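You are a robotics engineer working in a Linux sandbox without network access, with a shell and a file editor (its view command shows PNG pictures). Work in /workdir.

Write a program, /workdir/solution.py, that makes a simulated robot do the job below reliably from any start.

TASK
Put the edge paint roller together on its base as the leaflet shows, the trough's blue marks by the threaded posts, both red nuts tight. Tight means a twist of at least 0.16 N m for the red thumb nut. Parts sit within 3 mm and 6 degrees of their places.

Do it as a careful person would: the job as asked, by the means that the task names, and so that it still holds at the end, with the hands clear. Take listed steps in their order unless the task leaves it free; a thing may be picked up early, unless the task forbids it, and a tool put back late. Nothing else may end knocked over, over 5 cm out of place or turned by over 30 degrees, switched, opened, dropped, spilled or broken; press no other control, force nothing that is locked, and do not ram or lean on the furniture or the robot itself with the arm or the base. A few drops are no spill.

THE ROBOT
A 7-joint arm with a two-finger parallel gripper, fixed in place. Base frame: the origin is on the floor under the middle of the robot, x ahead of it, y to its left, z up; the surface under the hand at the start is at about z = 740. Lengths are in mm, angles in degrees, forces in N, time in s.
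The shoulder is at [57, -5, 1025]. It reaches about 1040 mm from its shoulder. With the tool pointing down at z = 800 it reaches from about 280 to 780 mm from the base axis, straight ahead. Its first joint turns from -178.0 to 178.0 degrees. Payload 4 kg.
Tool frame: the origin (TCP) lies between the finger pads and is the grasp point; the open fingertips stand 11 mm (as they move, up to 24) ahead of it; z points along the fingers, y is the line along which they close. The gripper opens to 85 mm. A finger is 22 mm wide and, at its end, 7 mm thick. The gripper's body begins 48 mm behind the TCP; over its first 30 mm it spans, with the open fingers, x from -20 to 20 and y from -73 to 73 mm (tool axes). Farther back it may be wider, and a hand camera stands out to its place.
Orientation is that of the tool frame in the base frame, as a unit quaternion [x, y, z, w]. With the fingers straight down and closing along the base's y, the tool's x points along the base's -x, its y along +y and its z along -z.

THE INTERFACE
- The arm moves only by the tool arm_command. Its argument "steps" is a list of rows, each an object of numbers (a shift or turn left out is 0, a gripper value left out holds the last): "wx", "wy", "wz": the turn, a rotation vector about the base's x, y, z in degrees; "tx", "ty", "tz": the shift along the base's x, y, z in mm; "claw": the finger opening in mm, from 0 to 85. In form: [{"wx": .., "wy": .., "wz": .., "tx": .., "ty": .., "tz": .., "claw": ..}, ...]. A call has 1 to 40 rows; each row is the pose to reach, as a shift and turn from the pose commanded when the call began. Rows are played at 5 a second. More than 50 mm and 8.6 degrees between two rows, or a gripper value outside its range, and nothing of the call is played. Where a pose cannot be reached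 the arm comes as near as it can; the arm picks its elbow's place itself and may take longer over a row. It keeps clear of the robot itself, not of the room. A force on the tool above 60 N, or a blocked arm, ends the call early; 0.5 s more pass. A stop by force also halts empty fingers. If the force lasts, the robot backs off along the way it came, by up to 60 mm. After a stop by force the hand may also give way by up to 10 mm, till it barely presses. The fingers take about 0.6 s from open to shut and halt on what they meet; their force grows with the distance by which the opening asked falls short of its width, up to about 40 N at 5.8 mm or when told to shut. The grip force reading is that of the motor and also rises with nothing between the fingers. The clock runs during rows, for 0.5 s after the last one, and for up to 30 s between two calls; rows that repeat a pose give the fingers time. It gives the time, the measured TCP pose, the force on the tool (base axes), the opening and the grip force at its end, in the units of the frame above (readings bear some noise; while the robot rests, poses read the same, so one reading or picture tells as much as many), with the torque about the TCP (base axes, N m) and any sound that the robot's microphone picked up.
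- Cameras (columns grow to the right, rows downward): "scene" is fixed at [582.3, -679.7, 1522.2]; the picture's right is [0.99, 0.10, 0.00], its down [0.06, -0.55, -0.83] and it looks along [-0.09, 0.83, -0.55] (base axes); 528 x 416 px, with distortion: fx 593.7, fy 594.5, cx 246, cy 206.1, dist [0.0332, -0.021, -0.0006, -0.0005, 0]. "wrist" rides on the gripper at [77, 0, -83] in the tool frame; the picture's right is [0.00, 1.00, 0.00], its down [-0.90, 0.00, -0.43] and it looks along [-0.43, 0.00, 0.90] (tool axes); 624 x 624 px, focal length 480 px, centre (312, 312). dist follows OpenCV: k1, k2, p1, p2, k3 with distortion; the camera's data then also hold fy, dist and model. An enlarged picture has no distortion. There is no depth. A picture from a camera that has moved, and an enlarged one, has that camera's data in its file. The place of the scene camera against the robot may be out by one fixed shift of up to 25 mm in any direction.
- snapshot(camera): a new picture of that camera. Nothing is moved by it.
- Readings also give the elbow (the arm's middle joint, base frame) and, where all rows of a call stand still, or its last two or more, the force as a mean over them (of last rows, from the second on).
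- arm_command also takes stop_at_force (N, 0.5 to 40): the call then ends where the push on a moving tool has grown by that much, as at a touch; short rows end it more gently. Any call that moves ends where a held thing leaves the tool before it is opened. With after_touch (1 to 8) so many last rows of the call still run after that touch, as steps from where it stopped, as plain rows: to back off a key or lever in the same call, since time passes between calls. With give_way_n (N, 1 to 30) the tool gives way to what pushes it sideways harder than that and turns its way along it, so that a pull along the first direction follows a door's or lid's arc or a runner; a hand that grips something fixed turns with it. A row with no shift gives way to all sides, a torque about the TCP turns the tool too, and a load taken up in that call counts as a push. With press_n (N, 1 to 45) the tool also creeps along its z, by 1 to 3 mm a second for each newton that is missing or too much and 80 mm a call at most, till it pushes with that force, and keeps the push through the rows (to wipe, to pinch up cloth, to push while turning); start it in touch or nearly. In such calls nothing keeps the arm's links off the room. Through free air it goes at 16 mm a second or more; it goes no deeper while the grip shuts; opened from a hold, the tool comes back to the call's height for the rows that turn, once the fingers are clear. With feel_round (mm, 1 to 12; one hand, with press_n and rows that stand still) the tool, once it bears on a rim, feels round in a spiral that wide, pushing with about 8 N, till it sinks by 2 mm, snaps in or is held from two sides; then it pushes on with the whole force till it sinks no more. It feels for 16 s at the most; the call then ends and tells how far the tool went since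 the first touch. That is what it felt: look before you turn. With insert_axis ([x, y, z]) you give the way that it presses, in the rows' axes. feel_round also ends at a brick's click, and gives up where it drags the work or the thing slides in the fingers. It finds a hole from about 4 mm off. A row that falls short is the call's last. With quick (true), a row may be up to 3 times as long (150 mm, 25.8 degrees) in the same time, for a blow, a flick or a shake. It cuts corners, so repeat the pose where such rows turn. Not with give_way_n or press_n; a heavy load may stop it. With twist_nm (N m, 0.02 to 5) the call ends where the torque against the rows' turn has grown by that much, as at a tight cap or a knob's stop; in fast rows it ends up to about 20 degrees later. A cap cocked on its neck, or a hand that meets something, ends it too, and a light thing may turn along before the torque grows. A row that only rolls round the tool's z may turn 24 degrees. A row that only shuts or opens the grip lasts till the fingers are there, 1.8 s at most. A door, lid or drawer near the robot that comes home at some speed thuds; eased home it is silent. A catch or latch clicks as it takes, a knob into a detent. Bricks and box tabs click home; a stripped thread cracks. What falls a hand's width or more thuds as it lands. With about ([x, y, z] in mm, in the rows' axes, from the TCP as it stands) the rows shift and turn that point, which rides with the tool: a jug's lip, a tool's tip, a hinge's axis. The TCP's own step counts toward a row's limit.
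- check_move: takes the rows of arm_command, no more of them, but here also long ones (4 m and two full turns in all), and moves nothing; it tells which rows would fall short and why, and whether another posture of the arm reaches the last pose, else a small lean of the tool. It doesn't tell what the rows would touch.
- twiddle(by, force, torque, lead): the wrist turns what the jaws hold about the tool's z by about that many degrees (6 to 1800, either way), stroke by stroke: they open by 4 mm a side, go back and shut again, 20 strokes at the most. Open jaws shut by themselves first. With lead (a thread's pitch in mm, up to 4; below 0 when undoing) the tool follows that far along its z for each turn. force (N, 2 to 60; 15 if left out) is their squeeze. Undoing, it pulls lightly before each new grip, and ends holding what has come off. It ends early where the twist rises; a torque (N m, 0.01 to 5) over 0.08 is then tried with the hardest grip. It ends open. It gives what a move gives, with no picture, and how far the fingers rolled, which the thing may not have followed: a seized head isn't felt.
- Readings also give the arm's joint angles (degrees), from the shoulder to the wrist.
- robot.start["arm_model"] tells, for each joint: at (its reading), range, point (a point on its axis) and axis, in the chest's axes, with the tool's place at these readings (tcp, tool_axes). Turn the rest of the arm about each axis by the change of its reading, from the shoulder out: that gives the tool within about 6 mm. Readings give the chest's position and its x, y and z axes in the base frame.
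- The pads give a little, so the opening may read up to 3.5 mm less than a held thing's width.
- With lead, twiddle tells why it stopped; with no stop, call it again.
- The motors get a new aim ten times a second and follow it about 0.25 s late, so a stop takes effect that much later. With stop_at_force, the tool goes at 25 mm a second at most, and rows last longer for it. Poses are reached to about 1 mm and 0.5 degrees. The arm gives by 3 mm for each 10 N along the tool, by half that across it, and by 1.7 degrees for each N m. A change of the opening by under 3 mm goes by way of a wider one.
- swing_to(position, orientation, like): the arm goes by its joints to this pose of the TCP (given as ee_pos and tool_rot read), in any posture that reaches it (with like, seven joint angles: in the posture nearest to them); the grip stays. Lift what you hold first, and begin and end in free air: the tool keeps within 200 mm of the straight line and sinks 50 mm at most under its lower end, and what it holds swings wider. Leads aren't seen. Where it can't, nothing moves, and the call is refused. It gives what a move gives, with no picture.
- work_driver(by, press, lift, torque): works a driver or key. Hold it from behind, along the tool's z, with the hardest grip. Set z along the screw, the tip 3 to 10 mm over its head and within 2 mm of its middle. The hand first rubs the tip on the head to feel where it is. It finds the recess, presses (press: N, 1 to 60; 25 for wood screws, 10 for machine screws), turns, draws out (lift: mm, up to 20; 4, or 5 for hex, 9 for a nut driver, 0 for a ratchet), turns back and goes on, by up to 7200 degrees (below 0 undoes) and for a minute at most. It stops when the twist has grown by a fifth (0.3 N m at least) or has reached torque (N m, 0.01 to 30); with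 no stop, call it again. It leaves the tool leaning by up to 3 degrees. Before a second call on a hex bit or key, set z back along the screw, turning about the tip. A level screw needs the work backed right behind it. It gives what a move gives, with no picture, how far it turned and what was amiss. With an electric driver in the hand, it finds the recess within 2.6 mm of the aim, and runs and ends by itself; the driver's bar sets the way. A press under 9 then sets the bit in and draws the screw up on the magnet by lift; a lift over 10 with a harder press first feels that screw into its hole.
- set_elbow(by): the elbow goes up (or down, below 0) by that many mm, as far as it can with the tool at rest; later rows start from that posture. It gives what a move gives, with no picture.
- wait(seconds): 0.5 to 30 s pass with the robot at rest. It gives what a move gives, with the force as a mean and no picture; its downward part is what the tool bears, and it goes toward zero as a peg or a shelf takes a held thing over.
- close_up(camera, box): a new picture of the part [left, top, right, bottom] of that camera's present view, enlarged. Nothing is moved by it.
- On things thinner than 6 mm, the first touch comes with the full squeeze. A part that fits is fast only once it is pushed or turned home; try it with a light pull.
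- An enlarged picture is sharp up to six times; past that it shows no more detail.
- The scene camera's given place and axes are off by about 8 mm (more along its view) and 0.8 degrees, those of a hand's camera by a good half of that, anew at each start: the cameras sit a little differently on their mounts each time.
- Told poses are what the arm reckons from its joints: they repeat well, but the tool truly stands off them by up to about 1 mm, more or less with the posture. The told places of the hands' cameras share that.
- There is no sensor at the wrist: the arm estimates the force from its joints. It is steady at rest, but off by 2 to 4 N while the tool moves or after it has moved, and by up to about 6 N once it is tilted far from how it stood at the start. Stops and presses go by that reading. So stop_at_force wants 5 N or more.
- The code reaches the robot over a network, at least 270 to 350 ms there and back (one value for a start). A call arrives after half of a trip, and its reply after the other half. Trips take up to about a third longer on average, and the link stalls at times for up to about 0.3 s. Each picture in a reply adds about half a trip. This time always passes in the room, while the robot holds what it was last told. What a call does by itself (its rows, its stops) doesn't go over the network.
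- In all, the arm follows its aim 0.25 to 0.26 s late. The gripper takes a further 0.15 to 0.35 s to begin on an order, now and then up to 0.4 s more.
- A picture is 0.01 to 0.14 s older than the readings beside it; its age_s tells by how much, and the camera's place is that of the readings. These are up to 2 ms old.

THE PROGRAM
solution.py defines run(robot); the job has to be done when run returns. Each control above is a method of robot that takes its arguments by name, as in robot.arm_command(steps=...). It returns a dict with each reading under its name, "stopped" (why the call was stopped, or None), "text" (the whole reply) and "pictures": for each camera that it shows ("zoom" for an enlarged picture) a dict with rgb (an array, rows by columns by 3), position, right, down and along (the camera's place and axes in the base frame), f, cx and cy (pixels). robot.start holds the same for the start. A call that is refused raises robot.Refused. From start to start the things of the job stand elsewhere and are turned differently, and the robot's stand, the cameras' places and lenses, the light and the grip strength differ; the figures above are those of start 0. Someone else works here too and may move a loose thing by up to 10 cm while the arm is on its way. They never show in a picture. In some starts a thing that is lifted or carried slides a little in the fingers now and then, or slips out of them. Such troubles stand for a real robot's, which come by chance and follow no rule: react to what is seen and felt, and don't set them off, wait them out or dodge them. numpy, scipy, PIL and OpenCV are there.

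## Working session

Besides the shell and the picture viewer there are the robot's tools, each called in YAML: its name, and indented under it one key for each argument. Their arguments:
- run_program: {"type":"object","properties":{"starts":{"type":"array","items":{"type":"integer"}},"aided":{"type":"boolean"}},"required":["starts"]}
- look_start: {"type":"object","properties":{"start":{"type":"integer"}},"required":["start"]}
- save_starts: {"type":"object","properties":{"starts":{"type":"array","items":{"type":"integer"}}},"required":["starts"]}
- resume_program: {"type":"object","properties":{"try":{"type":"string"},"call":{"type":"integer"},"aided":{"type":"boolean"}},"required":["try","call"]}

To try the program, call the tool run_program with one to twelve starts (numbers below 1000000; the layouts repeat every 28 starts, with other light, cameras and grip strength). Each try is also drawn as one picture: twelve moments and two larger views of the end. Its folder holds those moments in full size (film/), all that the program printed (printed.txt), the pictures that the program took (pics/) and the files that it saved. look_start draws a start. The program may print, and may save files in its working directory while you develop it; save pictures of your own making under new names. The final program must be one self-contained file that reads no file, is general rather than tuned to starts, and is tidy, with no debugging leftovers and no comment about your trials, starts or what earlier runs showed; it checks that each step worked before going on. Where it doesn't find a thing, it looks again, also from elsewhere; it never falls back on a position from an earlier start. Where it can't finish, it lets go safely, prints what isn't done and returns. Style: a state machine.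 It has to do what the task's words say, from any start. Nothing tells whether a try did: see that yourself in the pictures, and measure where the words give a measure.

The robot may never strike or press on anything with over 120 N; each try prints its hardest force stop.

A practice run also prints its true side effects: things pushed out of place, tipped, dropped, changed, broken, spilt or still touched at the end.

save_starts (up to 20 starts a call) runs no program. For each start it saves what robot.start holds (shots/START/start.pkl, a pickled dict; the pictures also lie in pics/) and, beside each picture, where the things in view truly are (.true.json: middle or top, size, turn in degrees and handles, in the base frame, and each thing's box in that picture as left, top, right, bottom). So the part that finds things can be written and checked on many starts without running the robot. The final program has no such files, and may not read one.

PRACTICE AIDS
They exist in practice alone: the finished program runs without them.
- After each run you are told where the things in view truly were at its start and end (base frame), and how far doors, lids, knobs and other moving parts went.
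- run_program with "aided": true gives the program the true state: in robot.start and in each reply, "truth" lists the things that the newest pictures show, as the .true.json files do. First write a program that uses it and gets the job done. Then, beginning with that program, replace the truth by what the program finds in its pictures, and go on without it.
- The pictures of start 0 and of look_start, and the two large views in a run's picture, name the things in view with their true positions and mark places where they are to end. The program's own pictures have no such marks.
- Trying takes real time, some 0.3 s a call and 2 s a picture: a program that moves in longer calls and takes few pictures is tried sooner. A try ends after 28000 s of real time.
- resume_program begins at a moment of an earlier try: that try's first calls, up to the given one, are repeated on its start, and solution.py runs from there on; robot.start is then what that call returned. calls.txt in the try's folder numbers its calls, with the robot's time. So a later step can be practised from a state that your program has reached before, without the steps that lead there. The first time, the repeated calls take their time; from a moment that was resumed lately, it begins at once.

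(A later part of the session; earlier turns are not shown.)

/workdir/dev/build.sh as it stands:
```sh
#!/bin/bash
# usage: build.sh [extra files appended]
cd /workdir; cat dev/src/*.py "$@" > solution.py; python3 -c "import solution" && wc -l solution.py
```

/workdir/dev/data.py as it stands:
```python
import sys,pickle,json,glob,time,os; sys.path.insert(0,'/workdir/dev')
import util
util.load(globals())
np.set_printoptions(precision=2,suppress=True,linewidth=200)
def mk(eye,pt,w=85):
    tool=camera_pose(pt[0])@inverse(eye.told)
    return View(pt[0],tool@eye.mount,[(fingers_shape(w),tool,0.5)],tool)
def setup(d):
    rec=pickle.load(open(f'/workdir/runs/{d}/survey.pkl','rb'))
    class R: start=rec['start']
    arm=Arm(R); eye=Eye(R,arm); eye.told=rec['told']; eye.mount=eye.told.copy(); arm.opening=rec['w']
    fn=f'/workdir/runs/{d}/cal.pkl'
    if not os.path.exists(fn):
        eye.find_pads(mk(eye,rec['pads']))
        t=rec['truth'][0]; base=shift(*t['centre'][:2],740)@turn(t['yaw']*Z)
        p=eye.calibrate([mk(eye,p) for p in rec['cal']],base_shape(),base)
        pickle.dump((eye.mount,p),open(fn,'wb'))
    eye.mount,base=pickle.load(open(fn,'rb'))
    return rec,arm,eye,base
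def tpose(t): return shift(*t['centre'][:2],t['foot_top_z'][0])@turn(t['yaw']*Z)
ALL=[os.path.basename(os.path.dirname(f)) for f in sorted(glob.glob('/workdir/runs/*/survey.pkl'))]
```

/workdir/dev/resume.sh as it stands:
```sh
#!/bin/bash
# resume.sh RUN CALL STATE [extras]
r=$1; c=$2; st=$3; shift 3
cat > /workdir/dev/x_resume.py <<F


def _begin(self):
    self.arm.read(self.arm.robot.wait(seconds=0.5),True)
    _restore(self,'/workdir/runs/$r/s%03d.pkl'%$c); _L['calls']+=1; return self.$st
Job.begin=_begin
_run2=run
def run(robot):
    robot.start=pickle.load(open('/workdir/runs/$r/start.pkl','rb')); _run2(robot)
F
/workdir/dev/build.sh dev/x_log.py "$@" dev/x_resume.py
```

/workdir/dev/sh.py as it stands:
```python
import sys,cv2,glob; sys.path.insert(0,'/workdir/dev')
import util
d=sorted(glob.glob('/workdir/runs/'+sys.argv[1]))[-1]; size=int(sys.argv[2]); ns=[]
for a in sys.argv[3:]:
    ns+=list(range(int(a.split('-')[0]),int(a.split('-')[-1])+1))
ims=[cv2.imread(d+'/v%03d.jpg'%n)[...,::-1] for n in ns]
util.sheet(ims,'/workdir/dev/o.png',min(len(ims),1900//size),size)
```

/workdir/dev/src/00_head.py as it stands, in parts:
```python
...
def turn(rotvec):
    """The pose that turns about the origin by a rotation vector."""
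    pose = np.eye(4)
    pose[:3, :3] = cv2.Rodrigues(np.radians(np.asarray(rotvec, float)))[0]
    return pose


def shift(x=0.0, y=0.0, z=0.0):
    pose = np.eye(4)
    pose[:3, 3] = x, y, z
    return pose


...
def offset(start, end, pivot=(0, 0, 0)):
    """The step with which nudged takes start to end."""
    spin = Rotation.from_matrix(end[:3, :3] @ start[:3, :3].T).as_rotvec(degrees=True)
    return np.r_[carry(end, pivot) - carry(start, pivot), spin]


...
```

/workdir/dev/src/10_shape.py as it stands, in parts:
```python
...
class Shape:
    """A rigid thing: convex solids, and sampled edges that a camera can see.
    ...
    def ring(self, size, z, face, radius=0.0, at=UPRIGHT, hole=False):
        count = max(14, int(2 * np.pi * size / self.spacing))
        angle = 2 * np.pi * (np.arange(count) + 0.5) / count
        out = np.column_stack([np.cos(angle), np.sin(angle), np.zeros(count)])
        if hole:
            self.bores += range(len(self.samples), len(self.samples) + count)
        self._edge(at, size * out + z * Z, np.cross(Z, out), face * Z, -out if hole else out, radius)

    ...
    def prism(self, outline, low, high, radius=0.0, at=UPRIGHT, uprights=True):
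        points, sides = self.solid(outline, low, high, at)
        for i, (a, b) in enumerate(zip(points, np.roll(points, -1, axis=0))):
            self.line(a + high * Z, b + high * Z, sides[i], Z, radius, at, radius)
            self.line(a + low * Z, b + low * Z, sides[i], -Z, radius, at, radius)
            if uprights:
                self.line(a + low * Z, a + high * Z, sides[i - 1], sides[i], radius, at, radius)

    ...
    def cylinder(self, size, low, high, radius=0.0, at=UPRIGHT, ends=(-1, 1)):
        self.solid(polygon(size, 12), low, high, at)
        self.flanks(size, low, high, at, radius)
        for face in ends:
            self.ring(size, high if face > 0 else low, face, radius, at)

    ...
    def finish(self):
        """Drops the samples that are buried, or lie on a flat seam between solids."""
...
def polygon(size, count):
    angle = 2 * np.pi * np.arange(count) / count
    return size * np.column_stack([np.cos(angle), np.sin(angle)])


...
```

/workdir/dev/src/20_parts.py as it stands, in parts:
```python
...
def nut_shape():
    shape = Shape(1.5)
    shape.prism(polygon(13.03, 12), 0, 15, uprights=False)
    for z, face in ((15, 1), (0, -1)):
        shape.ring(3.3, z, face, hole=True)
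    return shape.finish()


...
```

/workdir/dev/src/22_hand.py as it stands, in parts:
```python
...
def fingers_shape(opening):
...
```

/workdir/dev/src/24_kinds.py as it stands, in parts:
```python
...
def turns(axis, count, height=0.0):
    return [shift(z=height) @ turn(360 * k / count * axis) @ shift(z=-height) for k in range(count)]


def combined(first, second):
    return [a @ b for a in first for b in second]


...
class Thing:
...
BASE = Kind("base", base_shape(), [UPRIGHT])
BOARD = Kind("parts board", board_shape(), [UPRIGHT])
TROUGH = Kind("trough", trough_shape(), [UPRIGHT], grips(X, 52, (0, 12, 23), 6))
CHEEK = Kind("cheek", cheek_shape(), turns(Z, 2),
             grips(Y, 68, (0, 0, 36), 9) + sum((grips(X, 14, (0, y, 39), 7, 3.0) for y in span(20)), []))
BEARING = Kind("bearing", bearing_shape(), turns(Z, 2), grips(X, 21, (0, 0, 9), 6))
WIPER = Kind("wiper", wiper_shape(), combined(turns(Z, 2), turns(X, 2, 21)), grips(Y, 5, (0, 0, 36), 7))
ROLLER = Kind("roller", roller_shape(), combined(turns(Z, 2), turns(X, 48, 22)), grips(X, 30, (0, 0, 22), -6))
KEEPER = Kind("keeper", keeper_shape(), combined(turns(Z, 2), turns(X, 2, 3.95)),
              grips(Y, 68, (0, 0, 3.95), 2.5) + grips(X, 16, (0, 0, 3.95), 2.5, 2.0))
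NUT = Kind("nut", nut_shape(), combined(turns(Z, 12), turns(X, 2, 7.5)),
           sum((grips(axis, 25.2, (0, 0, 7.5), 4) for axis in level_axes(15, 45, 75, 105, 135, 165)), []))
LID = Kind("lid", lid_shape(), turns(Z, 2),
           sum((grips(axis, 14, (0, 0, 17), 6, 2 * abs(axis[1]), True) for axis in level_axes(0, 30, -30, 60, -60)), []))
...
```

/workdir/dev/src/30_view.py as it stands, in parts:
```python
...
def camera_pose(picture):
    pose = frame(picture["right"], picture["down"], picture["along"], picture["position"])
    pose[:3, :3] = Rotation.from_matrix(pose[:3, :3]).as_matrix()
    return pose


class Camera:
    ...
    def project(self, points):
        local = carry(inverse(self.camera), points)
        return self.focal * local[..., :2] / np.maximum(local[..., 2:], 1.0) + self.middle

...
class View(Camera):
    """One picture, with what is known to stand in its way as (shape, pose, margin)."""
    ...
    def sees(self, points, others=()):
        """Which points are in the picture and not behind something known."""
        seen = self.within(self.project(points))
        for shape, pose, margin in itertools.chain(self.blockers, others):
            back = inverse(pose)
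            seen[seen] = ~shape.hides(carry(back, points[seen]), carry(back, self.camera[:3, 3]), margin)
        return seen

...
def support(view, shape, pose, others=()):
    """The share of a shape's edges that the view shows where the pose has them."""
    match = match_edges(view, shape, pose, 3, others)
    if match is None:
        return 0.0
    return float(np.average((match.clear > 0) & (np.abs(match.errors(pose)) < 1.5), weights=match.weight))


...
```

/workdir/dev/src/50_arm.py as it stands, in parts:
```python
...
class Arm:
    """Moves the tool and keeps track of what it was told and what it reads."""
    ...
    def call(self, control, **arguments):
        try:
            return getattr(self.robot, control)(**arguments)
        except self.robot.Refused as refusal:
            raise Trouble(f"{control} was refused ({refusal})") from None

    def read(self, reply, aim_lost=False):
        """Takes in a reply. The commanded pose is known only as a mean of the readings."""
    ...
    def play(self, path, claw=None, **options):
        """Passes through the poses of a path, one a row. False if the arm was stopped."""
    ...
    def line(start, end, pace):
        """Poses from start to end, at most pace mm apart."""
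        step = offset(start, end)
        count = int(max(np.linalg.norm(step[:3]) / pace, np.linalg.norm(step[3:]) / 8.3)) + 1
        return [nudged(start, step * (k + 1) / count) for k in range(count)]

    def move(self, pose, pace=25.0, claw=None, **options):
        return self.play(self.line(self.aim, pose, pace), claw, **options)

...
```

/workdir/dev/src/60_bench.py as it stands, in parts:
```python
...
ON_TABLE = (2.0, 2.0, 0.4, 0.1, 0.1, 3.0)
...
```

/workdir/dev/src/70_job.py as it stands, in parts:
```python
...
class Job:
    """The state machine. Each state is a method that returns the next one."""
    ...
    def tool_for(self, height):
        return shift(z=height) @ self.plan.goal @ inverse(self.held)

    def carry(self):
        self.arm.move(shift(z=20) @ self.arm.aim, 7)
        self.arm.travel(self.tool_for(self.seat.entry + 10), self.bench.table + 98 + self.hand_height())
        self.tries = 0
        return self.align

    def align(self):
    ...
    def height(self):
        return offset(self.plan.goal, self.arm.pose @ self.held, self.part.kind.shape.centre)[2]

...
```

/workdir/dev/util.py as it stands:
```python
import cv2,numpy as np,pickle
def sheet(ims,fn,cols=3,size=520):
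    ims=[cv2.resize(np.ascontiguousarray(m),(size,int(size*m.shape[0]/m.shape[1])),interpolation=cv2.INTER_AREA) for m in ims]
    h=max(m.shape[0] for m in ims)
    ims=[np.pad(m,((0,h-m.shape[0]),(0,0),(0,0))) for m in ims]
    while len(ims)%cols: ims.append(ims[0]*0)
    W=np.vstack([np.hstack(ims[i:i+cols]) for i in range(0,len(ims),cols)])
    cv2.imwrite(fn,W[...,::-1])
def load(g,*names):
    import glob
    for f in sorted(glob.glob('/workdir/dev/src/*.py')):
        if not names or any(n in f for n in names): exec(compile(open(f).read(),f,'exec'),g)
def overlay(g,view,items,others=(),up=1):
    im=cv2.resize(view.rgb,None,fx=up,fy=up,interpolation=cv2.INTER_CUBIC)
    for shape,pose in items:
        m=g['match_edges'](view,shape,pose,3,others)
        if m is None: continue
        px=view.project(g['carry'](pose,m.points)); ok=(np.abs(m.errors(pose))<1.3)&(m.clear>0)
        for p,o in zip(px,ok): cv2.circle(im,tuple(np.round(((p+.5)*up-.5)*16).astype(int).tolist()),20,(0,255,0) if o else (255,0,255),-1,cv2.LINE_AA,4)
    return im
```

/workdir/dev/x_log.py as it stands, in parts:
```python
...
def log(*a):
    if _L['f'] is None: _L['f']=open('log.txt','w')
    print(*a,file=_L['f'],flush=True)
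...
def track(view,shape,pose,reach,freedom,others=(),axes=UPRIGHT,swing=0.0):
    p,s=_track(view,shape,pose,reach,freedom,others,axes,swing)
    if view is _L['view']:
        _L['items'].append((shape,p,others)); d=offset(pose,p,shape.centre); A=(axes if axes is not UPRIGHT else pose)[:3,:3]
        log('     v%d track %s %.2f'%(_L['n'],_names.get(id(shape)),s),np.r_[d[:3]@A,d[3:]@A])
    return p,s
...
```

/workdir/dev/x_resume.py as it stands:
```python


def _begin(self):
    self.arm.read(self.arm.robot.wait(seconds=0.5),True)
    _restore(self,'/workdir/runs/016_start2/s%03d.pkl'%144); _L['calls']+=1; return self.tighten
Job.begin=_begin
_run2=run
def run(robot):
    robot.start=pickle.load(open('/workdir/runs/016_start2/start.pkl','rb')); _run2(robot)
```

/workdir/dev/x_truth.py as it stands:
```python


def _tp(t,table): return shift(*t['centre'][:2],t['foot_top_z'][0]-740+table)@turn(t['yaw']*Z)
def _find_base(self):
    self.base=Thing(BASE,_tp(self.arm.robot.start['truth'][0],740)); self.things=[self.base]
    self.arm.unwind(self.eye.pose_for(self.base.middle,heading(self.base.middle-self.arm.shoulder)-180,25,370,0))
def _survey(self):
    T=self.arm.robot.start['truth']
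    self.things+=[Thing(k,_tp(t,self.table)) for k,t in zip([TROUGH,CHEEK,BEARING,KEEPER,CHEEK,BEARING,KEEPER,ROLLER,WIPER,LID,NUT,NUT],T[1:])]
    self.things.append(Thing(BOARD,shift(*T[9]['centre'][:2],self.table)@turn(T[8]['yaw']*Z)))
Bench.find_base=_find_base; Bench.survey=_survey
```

View /workdir/dev/o.png

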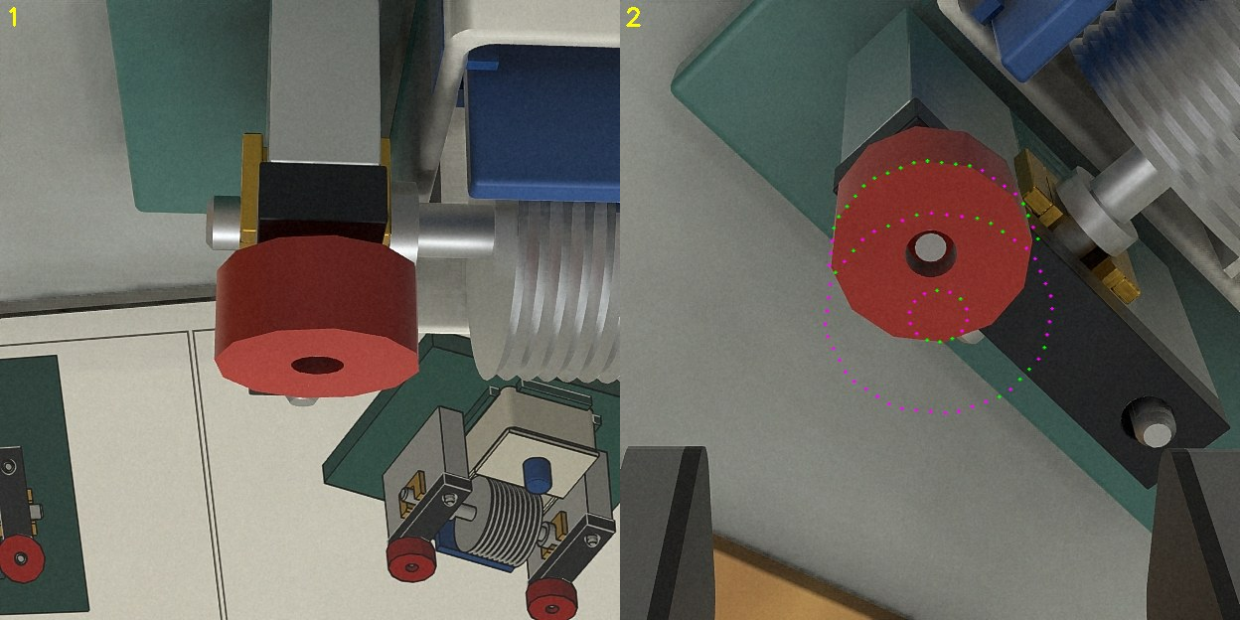

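```bash
cd /workdir && cp runs/013_start2/start.pkl runs/017_start2/; cat >> dev/data.py <<'E'
KN={k.name:k for k in (BASE,BOARD,TROUGH,CHEEK,BEARING,WIPER,ROLLER,KEEPER,NUT,LID)}
def loadv(run,n):
    d=pickle.load(open(sorted(glob.glob(f'/workdir/runs/{run}'))[-1]+'/v%03d.pkl'%n,'rb')); p=dict(d['picture']); p['rgb']=cv2.imdecode(p['rgb'],1)
    v=View(p,d['camera'],[(fingers_shape(round(d['opening'])),d['tool'],.5)],d['tool']); d['things']=[Thing(KN[n],q) for n,q in d['things']]
    return v,d
E
cat > dev/t_nut.py <<'E'
from data import *
import data
def ns(z0,r):
    shape = Shape(1.5)
    shape.prism(polygon(13.03, 12), z0, 15, uprights=False)
    shape.cylinder(r,0,z0,ends=(-1,))
    shape.ring(3.3, 15, 1, hole=True)
    return shape.finish()
v,d=loadv('017*',1); v2,_=loadv('017*',2); b=d['things'][0].pose
best=max((track(v2,ns(3,8),b@shift(-42,37,68)@turn(a*Z),2,(1,1,.5,.2,.2,3)) for a in range(0,30,5)),key=lambda f:f[1]); print(best[1],offset(b@shift(-42,37,68),best[0]))
for z0 in (2.5,2.75,3,3.25,3.5):
    print(z0,[round(track(x,ns(z0,8),best[0],2,(1,1,1,.2,.2,1))[1],2) for x in (v,v2)])
p=track(v,ns(3,8),best[0],2,(1,1,1,.2,.2,1))[0]
print([(r,round(support(v,ns(3,r),p),2)) for r in (6,7,7.5,8,8.5)])
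im=util.overlay(vars(data),v,[(ns(3,8),p)],up=2)[300:850,380:900]
cv2.imwrite('o.png',(255*(im[...,::-1]/255.)**.55).astype(np.uint8))
E
cd dev; python3 t_nut.py; cd ..; grep -n twiddle runs/017*/calls.txt
cat > dev/x_exp.py <<'E'


def _tighten(self):
    arm=self.arm
    for tq in (.25,.35,.5,.7,1.0,1.5):
        r=arm.call('twiddle',by=120,lead=1,torque=tq,force=15); log(tq,[l for l in r['text'].split('\n') if l.split(':')[0] not in _KNOWN or 'stop' in l or 'clock' in l]); arm.read(r,True)
        r=arm.robot.snapshot(camera='wrist'); log([t for t in r['truth'] if 'thumb' in t['name'] or 'base' in t['name']])
Job.tighten=_tighten
E
dev/resume.sh 016_start2 144 tighten dev/x_exp.py
```

```text
0.9918478260869565 [-0.1  -0.48  0.31 -0.01  0.02 -5.29]
2.5 [0.82, 0.99]
2.75 [0.87, 0.99]
3 [0.86, 1.0]
3.25 [0.86, 1.0]
3.5 [0.67, 1.0]
[(6, 0.97), (7, 0.93), (7.5, 0.9), (8, 0.86), (8.5, 0.91)]
146:146 445.9 s twiddle
147:147 517.7 s twiddle
148:148 578.1 s twiddle
1328 solution.py
```

View /workdir/dev/o.png

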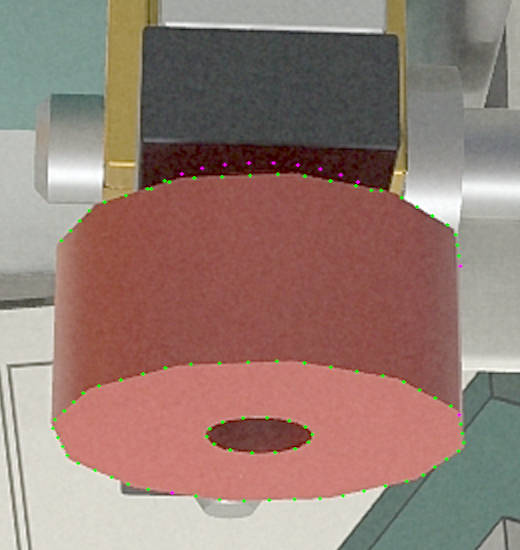

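resume_program:
  try: "017_start2"
  call: 148
  aided: true

```text
start 2: the program ran to its end; ended at 690 s after 13 calls; force stops 0; side effects: none; picture: runs/018_start2/film.png
truly, at the start (base frame, mm): roller base middle [508.0, 337.0, 780.0], turned 120.0 degrees; white paint trough middle [320.0, 269.0, 755.0], turned -110.0 degrees; roller cheek middle [415.0, 459.0, 763.0], turned 13.0 degrees; brass bearing middle [253.0, 408.0, 748.0], turned 4.0 degrees; black bearing keeper middle [531.0, 106.0, 758.0], turned -43.0 degrees; roller cheek middle [290.0, 445.0, 763.0], turned -131.0 degrees; brass bearing middle [456.0, 187.0, 748.0], turned -100.0 degrees; black bearing keeper middle [577.0, 62.0, 758.0], turned -43.0 degrees; grooved roller middle [667.0, 204.0, 768.0], turned -43.0 degrees; blue wiper middle [609.0, 143.0, 767.0], turned 47.0 degrees; trough lid middle [400.0, 206.0, 752.0], turned 40.0 degrees; red thumb nut middle [469.0, 45.0, 747.0], turned -80.0 degrees; red thumb nut middle [520.0, 10.0, 747.0], turned -12.0 degrees; roller parts board middle [609.0, 143.0, 750.0], turned -43.0 degrees
truly, at the end (base frame, mm): roller base middle [508.0, 337.0, 780.0], turned 120.0 degrees; white paint trough middle [507.0, 337.0, 769.0], turned 120.0 degrees; roller cheek middle [517.0, 294.0, 777.0], turned 120.0 degrees; brass bearing middle [516.0, 294.0, 792.0], turned -61.0 degrees; black bearing keeper middle [517.0, 293.0, 804.0], turned 119.0 degrees; roller cheek middle [476.0, 366.0, 777.0], turned -60.0 degrees; brass bearing middle [476.0, 366.0, 792.0], turned -60.0 degrees; black bearing keeper middle [475.0, 366.0, 804.0], turned 120.0 degrees; grooved roller middle [496.0, 330.0, 793.0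], turned -61.0 degrees; blue wiper middle [472.0, 316.0, 779.0], turned 120.0 degrees; trough lid middle [400.0, 206.0, 752.0], turned 40.0 degrees; red thumb nut middle [497.0, 282.0, 815.0], turned 6.0 degrees; red thumb nut middle [520.0, 10.0, 747.0], turned -12.0 degrees; roller parts board middle [609.0, 142.0, 750.0], turned -43.0 degrees; leaflet middle [689.0, 451.0, 873.0], turned -44.0 degrees; brass corner stud middle [219.0, 545.0, 753.0], turned -45.0 degrees
```

```bash
cd /workdir && grep -v "^ *#1" runs/018*/log.txt | sed "s/'size[^]]*\]//g; s/'box[^]]*\]//g" | cut -c1-330
```

```text
0.25 ['clock: 591.0', 'fingers rolled: 1.0', 'strokes: 2', 'stopped: the twist at the wrist rose to the torque asked for']
[{'name': 'roller base', 'centre': [508.0, 337.0, 780.0], , 'yaw': 120.0, 'tilt': 0, 'foot_top_z': [740.0, 821.0]}, {'name': 'red thumb nut', 'centre': [497.0, 282.0, 815.0], , 'yaw': 22.0, 'tilt': 0, 'foot_top_z': [808.0, 823.0]}, {'name': 'red thumb nut', 'centre': [520.0, 10.0, 747.0], , 'yaw': -12.0, 'tilt': 0, 'foot_top_z':
0.35 ['clock: 603.3', 'fingers rolled: 1.0', 'strokes: 2', 'stopped: the twist at the wrist rose to the torque asked for']
[{'name': 'roller base', 'centre': [508.0, 337.0, 780.0], , 'yaw': 120.0, 'tilt': 0, 'foot_top_z': [740.0, 821.0]}, {'name': 'red thumb nut', 'centre': [497.0, 282.0, 815.0], , 'yaw': 16.0, 'tilt': 0, 'foot_top_z': [808.0, 823.0]}, {'name': 'red thumb nut', 'centre': [520.0, 10.0, 747.0], , 'yaw': -12.0, 'tilt': 0, 'foot_top_z':
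0.5 ['clock: 620.8', 'fingers rolled: 120.0', 'strokes: 2']
[{'name': 'roller base', 'centre': [508.0, 337.0, 780.0], , 'yaw': 120.0, 'tilt': 0, 'foot_top_z': [740.0, 821.0]}, {'name': 'red thumb nut', 'centre': [497.0, 282.0, 815.0], , 'yaw': 8.0, 'tilt': 0, 'foot_top_z': [808.0, 823.0]}, {'name': 'red thumb nut', 'centre': [520.0, 10.0, 747.0], , 'yaw': -12.0, 'tilt': 0, 'foot_top_z': 
0.7 ['clock: 645.3', 'fingers rolled: 120.0', 'strokes: 2']
[{'name': 'roller base', 'centre': [508.0, 337.0, 780.0], , 'yaw': 120.0, 'tilt': 0, 'foot_top_z': [740.0, 821.0]}, {'name': 'red thumb nut', 'centre': [497.0, 282.0, 815.0], , 'yaw': 7.0, 'tilt': 0, 'foot_top_z': [808.0, 823.0]}, {'name': 'red thumb nut', 'centre': [520.0, 10.0, 747.0], , 'yaw': -12.0, 'tilt': 0, 'foot_top_z': 
1.0 ['clock: 667.5', 'fingers rolled: 120.0', 'strokes: 2']
[{'name': 'roller base', 'centre': [508.0, 337.0, 780.0], , 'yaw': 120.0, 'tilt': 0, 'foot_top_z': [740.0, 821.0]}, {'name': 'red thumb nut', 'centre': [497.0, 282.0, 815.0], , 'yaw': 7.0, 'tilt': 0, 'foot_top_z': [808.0, 823.0]}, {'name': 'red thumb nut', 'centre': [520.0, 10.0, 747.0], , 'yaw': -12.0, 'tilt': 0, 'foot_top_z': 
1.5 ['clock: 689.5', 'fingers rolled: 120.0', 'strokes: 2']
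[{'name': 'roller base', 'centre': [508.0, 337.0, 780.0], , 'yaw': 120.0, 'tilt': 0, 'foot_top_z': [740.0, 821.0]}, {'name': 'red thumb nut', 'centre': [497.0, 282.0, 815.0], , 'yaw': 6.0, 'tilt': 0, 'foot_top_z': [808.0, 823.0]}, {'name': 'red thumb nut', 'centre': [520.0, 10.0, 747.0], , 'yaw': -12.0, 'tilt': 0, 'foot_top_z': 
```

```bash
cd /workdir && python3 - <<'E'
f='dev/src/20_parts.py'; s=open(f).read()
s=s.replace('''    shape.prism(polygon(13.03, 12), 0, 15, uprights=False)
''','''    shape.prism(polygon(13.03, 12), 3, 15, uprights=False)
    shape.cylinder(6, 0, 3, ends=(-1,))
''')
open(f,'w').write(s)
f='dev/src/24_kinds.py'; s=open(f).read()
s=s.replace("combined(turns(Z, 12), turns(X, 2, 7.5)),","turns(Z, 12),").replace("(0, 0, 7.5), 4)","(0, 0, 9), 5.5)")
open(f,'w').write(s)
E
cat > dev/x_exp.py <<'E'


def _exp(self):
    arm=self.arm; e=self.seat.entry
    for dx,dy in OFFS:
        while self.align()!=self.insert: pass
        d=shift(*(arm.aim[:3,0]*dx+arm.aim[:3,1]*dy))
        st=[arm.aim]+[d@self.tool_for(h) for h in (e+3,e-4,min(3,e-4),-0.5)]
        arm.play([p for a,b,pace in zip(st,st[1:],(2,1.5,4,1.5)) for p in Arm.line(a,b,pace)],stop_at_force=7)
        err=lambda:(offset(self.tool_for(self.height()),arm.pose)[:3]@arm.pose[:3,:3])[:2]
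        msg='RES %s h=%.1f err %s F %s %s'%((dx,dy),self.height(),err(),arm.force,bool(arm.stopped))
        if self.height()>(7.5 if self.part.kind is NUT else 1.5):
            t=arm.reply['clock']
            arm.play([arm.aim]*2,press_n=10,feel_round=2.5,insert_axis=[0,0,-1])
            msg+=' -> h=%.1f err %s F %s %.0fs %s'%(self.height(),err(),arm.force,arm.reply['clock']-t,[l for l in arm.reply['text'].split('\n') if l.split(':')[0] not in _KNOWN or 'stop' in l])
        log(msg)
        arm.move(shift(z=e+8-self.height())@arm.aim,5)
Job.exp=_exp
OFFS=[(0,0),(0,0),(.5,0),(-.5,0),(1,0),(-1,0),(0,.6),(0,-.6),(0,1.2),(0,-1.2),(2,0),(-1.5,1.5)]
E
dev/resume.sh 016_start2 123 exp dev/x_exp.py
```

```text
1340 solution.py
```

resume_program:
  try: "016_start2"
  call: 123

```text
start 2: the program ran to its end; ended at 463 s after 45 calls; force stops 0; side effects: ed keeper1 is still touched; picture: runs/019_start2/film.png
truly, at the start (base frame, mm): roller base middle [508.0, 337.0, 780.0], turned 120.0 degrees; white paint trough middle [320.0, 269.0, 755.0], turned -110.0 degrees; roller cheek middle [415.0, 459.0, 763.0], turned 13.0 degrees; brass bearing middle [253.0, 408.0, 748.0], turned 4.0 degrees; black bearing keeper middle [531.0, 106.0, 758.0], turned -43.0 degrees; roller cheek middle [290.0, 445.0, 763.0], turned -131.0 degrees; brass bearing middle [456.0, 187.0, 748.0], turned -100.0 degrees; black bearing keeper middle [577.0, 62.0, 758.0], turned -43.0 degrees; grooved roller middle [667.0, 204.0, 768.0], turned -43.0 degrees; blue wiper middle [609.0, 143.0, 767.0], turned 47.0 degrees; trough lid middle [400.0, 206.0, 752.0], turned 40.0 degrees; red thumb nut middle [469.0, 45.0, 747.0], turned -80.0 degrees; red thumb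 nut middle [520.0, 10.0, 747.0], turned -12.0 degrees; roller parts board middle [609.0, 143.0, 750.0], turned -43.0 degrees
truly, at the end (base frame, mm): roller base middle [508.0, 337.0, 780.0], turned 120.0 degrees; white paint trough middle [507.0, 337.0, 769.0], turned 120.0 degrees; roller cheek middle [517.0, 294.0, 777.0], turned 120.0 degrees; brass bearing middle [517.0, 294.0, 792.0], turned -60.0 degrees; black bearing keeper middle [517.0, 294.0, 804.0], turned 120.0 degrees; roller cheek middle [476.0, 366.0, 777.0], turned -60.0 degrees; brass bearing middle [476.0, 366.0, 792.0], turned -60.0 degrees; black bearing keeper middle [475.0, 368.0, 834.0], turned 120.0 degrees; grooved roller middle [497.0, 330.0, 793.0], turned -61.0 degrees; blue wiper middle [472.0, 316.0, 779.0], turned 121.0 degrees; trough lid middle [400.0, 206.0, 752.0], turned 40.0 degrees; red thumb nut middle [469.0, 45.0, 747.0], turned -80.0 degrees; red thumb nut middle [520.0, 10.0, 747.0], turned -12.0 degrees; leaflet middle [689.0, 451.0, 873.0], turned -44.0 degrees; roller parts board middle [609.0, 142.0, 750.0], turned -43.0 degrees; brass corner stud middle [251.0, 576.0, 753.0], turned -45.0 degrees
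```

```bash
cd /workdir && grep -E "RES|TROUB" runs/019*/log.txt | cut -c1-330; dev/resume.sh 013_start2 71 exp dev/x_exp.py
```

```text
RES (0, 0) h=3.1 err [-0.15 -0.24] F [-0.5  0.7  0.8] True -> h=-2.7 err [ 0.17 -0.98] F [-2.6  7.3  7.2] 17s ['the tool went since the first touch: [1.0, 0.2, -5.8]']
RES (0, 0) h=-0.5 err [-0.53 -0.27] F [-1.7  3.2 -1.8] False
RES (0.5, 0) h=19.9 err [ 1.11 -0.21] F [-2.4 -1.3 -1.4] True -> h=-1.2 err [-0.32 -0.34] F [ 0.4 -0.7  1.2] 5s ['the tool went since the first touch: [-1.1, 1.1, -20.4]', 'stopped in row 2: it sank and bears again, or is held from two sides; the commanded pose is now the measured one']
RES (-0.5, 0) h=-0.8 err [-1.12 -0.03] F [1.5 0.1 0. ] False
RES (1, 0) h=19.4 err [ 0.9  -0.46] F [0.7 1.3 0.4] True -> h=-1.0 err [-0.67  0.25] F [-0.4 -0.8  0.5] 4s ['the tool went since the first touch: [-1.7, 0.7, -20.3]', 'stopped in row 2: it sank and bears again, or is held from two sides; the commanded pose is now the measured one']
RES (-1, 0) h=0.8 err [-1.06 -0.01] F [1.  1.5 1.3] False
RES (0, 0.6) h=-0.3 err [-0.49  0.46] F [1. 2. 1.] False
RES (0, -0.6) h=0.2 err [-0.27 -0.14] F [-1.5  1.   4.2] False
RES (0, 1.2) h=-0.4 err [0.07 0.59] F [1.9 3.  0.6] False
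RES (0, -1.2) h=3.1 err [-0.54 -1.13] F [-1.7  0.5  4.6] False -> h=-1.0 err [-0.81 -0.47] F [ 0.2  0.  -0.5] 15s ['the tool went since the first touch: [-0.6, -0.1, -3.9]', 'stopped in row 2: it sank and bears again, or is held from two sides; the commanded pose is now the measured one']
RES (2, 0) h=19.7 err [ 2.16 -0.29] F [ 0.9 -1.5  1.2] True -> h=-0.3 err [-0.19 -0.62] F [ 1.3 -1.5 -1.3] 5s ['the tool went since the first touch: [-0.9, 1.9, -19.9]', 'stopped in row 2: it sank and bears again, or is held from two sides; the commanded pose is now the measured one']
RES (-1.5, 1.5) h=19.8 err [-1.73  1.87] F [ 1.3 -0.8  0.1] True -> h=-0.8 err [-1.84  0.07] F [-1.2 -2.7 -0.1] 4s ['the tool went since the first touch: [1.5, 1.1, -20.6]', 'stopped in row 2: it sank and bears again, or is held from two sides; the commanded pose is now the measured one']
1340 solution.py
```

resume_program:
  try: "013_start2"
  call: 71

```text
start 2: the program ran to its end; ended at 304 s after 44 calls; force stops 0; side effects: ed bush1 is still touched; picture: runs/020_start2/film.png
truly, at the start (base frame, mm): roller base middle [508.0, 337.0, 780.0], turned 120.0 degrees; white paint trough middle [320.0, 269.0, 755.0], turned -110.0 degrees; roller cheek middle [415.0, 459.0, 763.0], turned 13.0 degrees; brass bearing middle [253.0, 408.0, 748.0], turned 4.0 degrees; black bearing keeper middle [531.0, 106.0, 758.0], turned -43.0 degrees; roller cheek middle [290.0, 445.0, 763.0], turned -131.0 degrees; brass bearing middle [456.0, 187.0, 748.0], turned -100.0 degrees; black bearing keeper middle [577.0, 62.0, 758.0], turned -43.0 degrees; grooved roller middle [667.0, 204.0, 768.0], turned -43.0 degrees; blue wiper middle [609.0, 143.0, 767.0], turned 47.0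 degrees; trough lid middle [400.0, 206.0, 752.0], turned 40.0 degrees; red thumb nut middle [469.0, 45.0, 747.0], turned -80.0 degrees; red thumb nut middle [520.0, 10.0, 747.0], turned -12.0 degrees; roller parts board middle [609.0, 143.0, 750.0], turned -43.0 degrees
truly, at the end (base frame, mm): roller base middle [508.0, 337.0, 780.0], turned 120.0 degrees; white paint trough middle [508.0, 337.0, 769.0], turned 120.0 degrees; roller cheek middle [517.0, 294.0, 777.0], turned 120.0 degrees; brass bearing middle [517.0, 294.0, 792.0], turned -60.0 degrees; black bearing keeper middle [531.0, 106.0, 758.0], turned -43.0 degrees; roller cheek middle [475.0, 366.0, 777.0], turned -60.0 degrees; brass bearing middle [476.0, 366.0, 816.0], turned -60.0 degrees; black bearing keeper middle [577.0, 62.0, 758.0], turned -43.0 degrees; grooved roller middle [667.0, 204.0, 768.0], turned -43.0 degrees; blue wiper middle [609.0, 143.0, 767.0], turned 47.0 degrees; trough lid middle [400.0, 206.0, 752.0], turned 40.0 degrees; red thumb nut middle [469.0, 45.0, 747.0], turned -80.0 degrees; red thumb nut middle [520.0, 10.0, 747.0], turned -12.0 degrees; leaflet middle [689.0, 451.0, 873.0], turned -44.0 degrees; roller parts board middle [609.0, 143.0, 750.0], turned -43.0 degrees; brass corner stud middle [251.0, 576.0, 753.0], turned -45.0 degrees
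```

```bash
cd /workdir && grep -E "RES|TROUB" runs/020*/log.txt | cut -c1-330
```

```text
RES (0, 0) h=-0.2 err [-0.24  0.08] F [ 1.5 -0.8  1.5] False
RES (0, 0) h=-0.0 err [-0.34  0.09] F [ 0.7 -0.8 -2.4] False
RES (0.5, 0) h=15.5 err [0.52 0.45] F [-0.8 -1.7 -0.6] True -> h=-0.1 err [-0.4   1.08] F [-0.5  0.1 -0.2] 4s ['the tool went since the first touch: [0.4, 1.0, -16.0]', 'stopped in row 2: it sank and bears again, or is held from two sides; the commanded pose is now the measured one']
RES (-0.5, 0) h=-0.1 err [-0.55 -0.04] F [-1.3  0.3  1.3] False
RES (1, 0) h=15.6 err [0.85 0.55] F [-0.1 -3.   0.6] True -> h=-0.5 err [-0.83 -0.95] F [-0.1  0.6 -0.5] 6s ['the tool went since the first touch: [2.1, -0.7, -15.9]', 'stopped in row 2: it sank and bears again, or is held from two sides; the commanded pose is now the measured one']
RES (-1, 0) h=-0.6 err [-1.14 -0.25] F [-1.  -0.6 -0.9] False
RES (0, 0.6) h=16.0 err [0.   1.22] F [-0.4 -1.2  0.7] True -> h=-0.1 err [-0.37 -0.14] F [-3.5 -0.9 -1.2] 4s ['the tool went since the first touch: [0.5, -1.5, -15.9]', 'stopped in row 2: it sank and bears again, or is held from two sides; the commanded pose is now the measured one']
RES (0, -0.6) h=-0.2 err [-0.48  0.07] F [ 0.9  0.7 -1.8] False
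RES (0, 1.2) h=15.7 err [0.18 0.73] F [0.4 0.4 0.7] True -> h=-0.1 err [-0.02  0.27] F [-0.1  0.4  1. ] 4s ['the tool went since the first touch: [0.5, -1.0, -15.9]', 'stopped in row 2: it sank and bears again, or is held from two sides; the commanded pose is now the measured one']
RES (0, -1.2) h=15.6 err [-0.9  -0.75] F [ 0.   0.7 -0.8] True -> h=-0.4 err [0.13 1.67] F [ 1.1 -0.5  0.3] 5s ['the tool went since the first touch: [-1.9, 1.6, -16.0]', 'stopped in row 2: it sank and bears again, or is held from two sides; the commanded pose is now the measured one']
RES (2, 0) h=15.7 err [1.42 0.24] F [-0.3 -0.5 -1.4] True -> h=-0.3 err [-0.41 -0.8 ] F [ 0.4  0.4 -1.3] 6s ['the tool went since the first touch: [2.3, -0.1, -16.0]', 'stopped in row 2: it sank and bears again, or is held from two sides; the commanded pose is now the measured one']
RES (-1.5, 1.5) h=15.7 err [-1.48  1.56] F [-1.5 -0.1  1.9] True -> h=-0.4 err [-0.3  0.5] F [ 0.2 -1.7  1.5] 5s ['the tool went since the first touch: [-0.6, -1.3, -16.0]', 'stopped in row 2: it sank and bears again, or is held from two sides; the commanded pose is now the measured one']
```

```bash
cd /workdir
cat > dev/t_col.py <<'E'
from data import *
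K=[BASE,TROUGH,CHEEK,BEARING,KEEPER,CHEEK,BEARING,KEEPER,ROLLER,WIPER,LID,NUT,NUT]
def mask(v,th):
    m=np.zeros(v.rgb.shape[:2],np.uint8)
    for c in th.kind.shape.corners: cv2.fillConvexPoly(m,cv2.convexHull(np.round(v.project(carry(th.pose,c))).astype(np.int32)),1)
    return m
st={}; W=[]
def add(v,T,z):
    th=[Thing(k,shift(z=z-740)@tpose(t)) for k,t in zip(K,T)]; th.append(Thing(BOARD,shift(*T[9]['centre'][:2],z)@turn(T[8]['yaw']*Z)))
    ring=carry(th[0].pose,np.c_[polygon(112,200),np.zeros(200)]); ring=ring[v.sees(ring)]
    if len(ring)<60: return
    px=v.project(ring).astype(int); rgb=cv2.GaussianBlur(v.rgb.astype(np.float32),(0,0),1)
    w=np.median(rgb[px[:,1],px[:,0]],0); W.append(w)
    L=np.log(rgb/w+.05); F=np.dstack([L[...,0]-L[...,1],L[...,2]-L[...,1],L[...,1]])
    for t in th:
        if not v.sees(t.hull).all(): continue
        p,s=track(v,t.kind.shape,t.pose,8,ON_TABLE)
        m=mask(v,Thing(t.kind,p))>0
        st.setdefault(t.kind.name,[]).append(np.r_[np.median(F[m],0),s])
for d in ALL:
    rec,arm,eye,base=setup(d)
    for q in rec['sur']+[rec['pads']]: add(mk(eye,q),rec['truth'],base[2,3])
for s in range(28):
    S=pickle.load(open(f'/workdir/shots/{s}/start.pkl','rb'))
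    T=json.load(open(sorted(glob.glob(f'/workdir/shots/{s}/pics/*scene*.true.json'))[0]))['things']
    class R: start=S
    arm=Arm(R); p=S['pictures']['wrist']; add(View(p,camera_pose(p),[(fingers_shape(85),arm.pose,3)]),T,740)
print('white',np.percentile(W,[0,50,100],axis=0).round())
for n,a in st.items():
    a=np.array(a); print(n.ljust(12),len(a),*[nm+str(np.percentile(a[:,i],[0,10,50,90,100])) for i,nm in enumerate(('u','v','l','s'))])
E
cd dev; python3 t_col.py
```

```text
white [[105. 109. 105.]
 [146. 144. 135.]
 [175. 171. 160.]]
keeper       63 u[-0.06 -0.01  0.03  0.1   0.17] v[-0.12 -0.05  0.04  0.08  0.09] l[-1.24 -1.17 -1.04 -0.74 -0.61] s[0.65 0.79 0.92 0.97 1.  ]
roller       25 u[-0.04  0.01  0.05  0.09  0.11] v[-0.09 -0.08 -0.03 -0.01 -0.  ] l[-0.41 -0.36 -0.28 -0.24 -0.22] s[0.64 0.67 0.76 0.9  0.92]
wiper        30 u[-0.19 -0.16 -0.04  0.07  0.1 ] v[0.09 0.17 0.28 0.34 0.39] l[-0.98 -0.93 -0.8  -0.35 -0.28] s[0.7  0.75 0.9  0.97 1.  ]
parts board  10 u[0.2  0.23 0.26 0.28 0.28] v[-0.43 -0.41 -0.33 -0.3  -0.29] l[-0.27 -0.22 -0.16 -0.12 -0.07] s[0.67 0.72 0.79 0.86 0.89]
base         23 u[-0.32 -0.3  -0.28 -0.21 -0.2 ] v[-0.02 -0.02 -0.02 -0.    0.  ] l[-0.39 -0.35 -0.26 -0.2  -0.12] s[0.7  0.78 0.89 0.93 0.94]
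bearing      57 u[0.02 0.2  0.24 0.25 0.26] v[-0.8  -0.75 -0.68 -0.62 -0.01] l[-0.63 -0.54 -0.38  0.01  0.35] s[0.57 0.73 0.83 0.92 0.99]
cheek        49 u[-0.02 -0.01  0.    0.01  0.02] v[-0.01  0.    0.02  0.04  0.05] l[-0.26 -0.21 -0.07  0.33  0.4 ] s[0.65 0.72 0.8  0.91 0.97]
trough       18 u[0.01 0.03 0.03 0.03 0.03] v[-0.03 -0.02 -0.02 -0.01 -0.01] l[-0.05 -0.03  0.04  0.07  0.1 ] s[0.69 0.75 0.87 0.93 0.95]
lid          27 u[-0.04  0.    0.02  0.03  0.03] v[-0.02 -0.01 -0.01  0.    0.02] l[0.24 0.3  0.36 0.43 0.46] s[0.78 0.88 0.99 1.   1.  ]
nut          55 u[0.62 0.69 0.83 0.94 0.99] v[-0.09 -0.06 -0.03 -0.    0.01] l[-0.88 -0.82 -0.68 -0.46 -0.29] s[0.59 0.88 0.94 0.99 1.  ]
```

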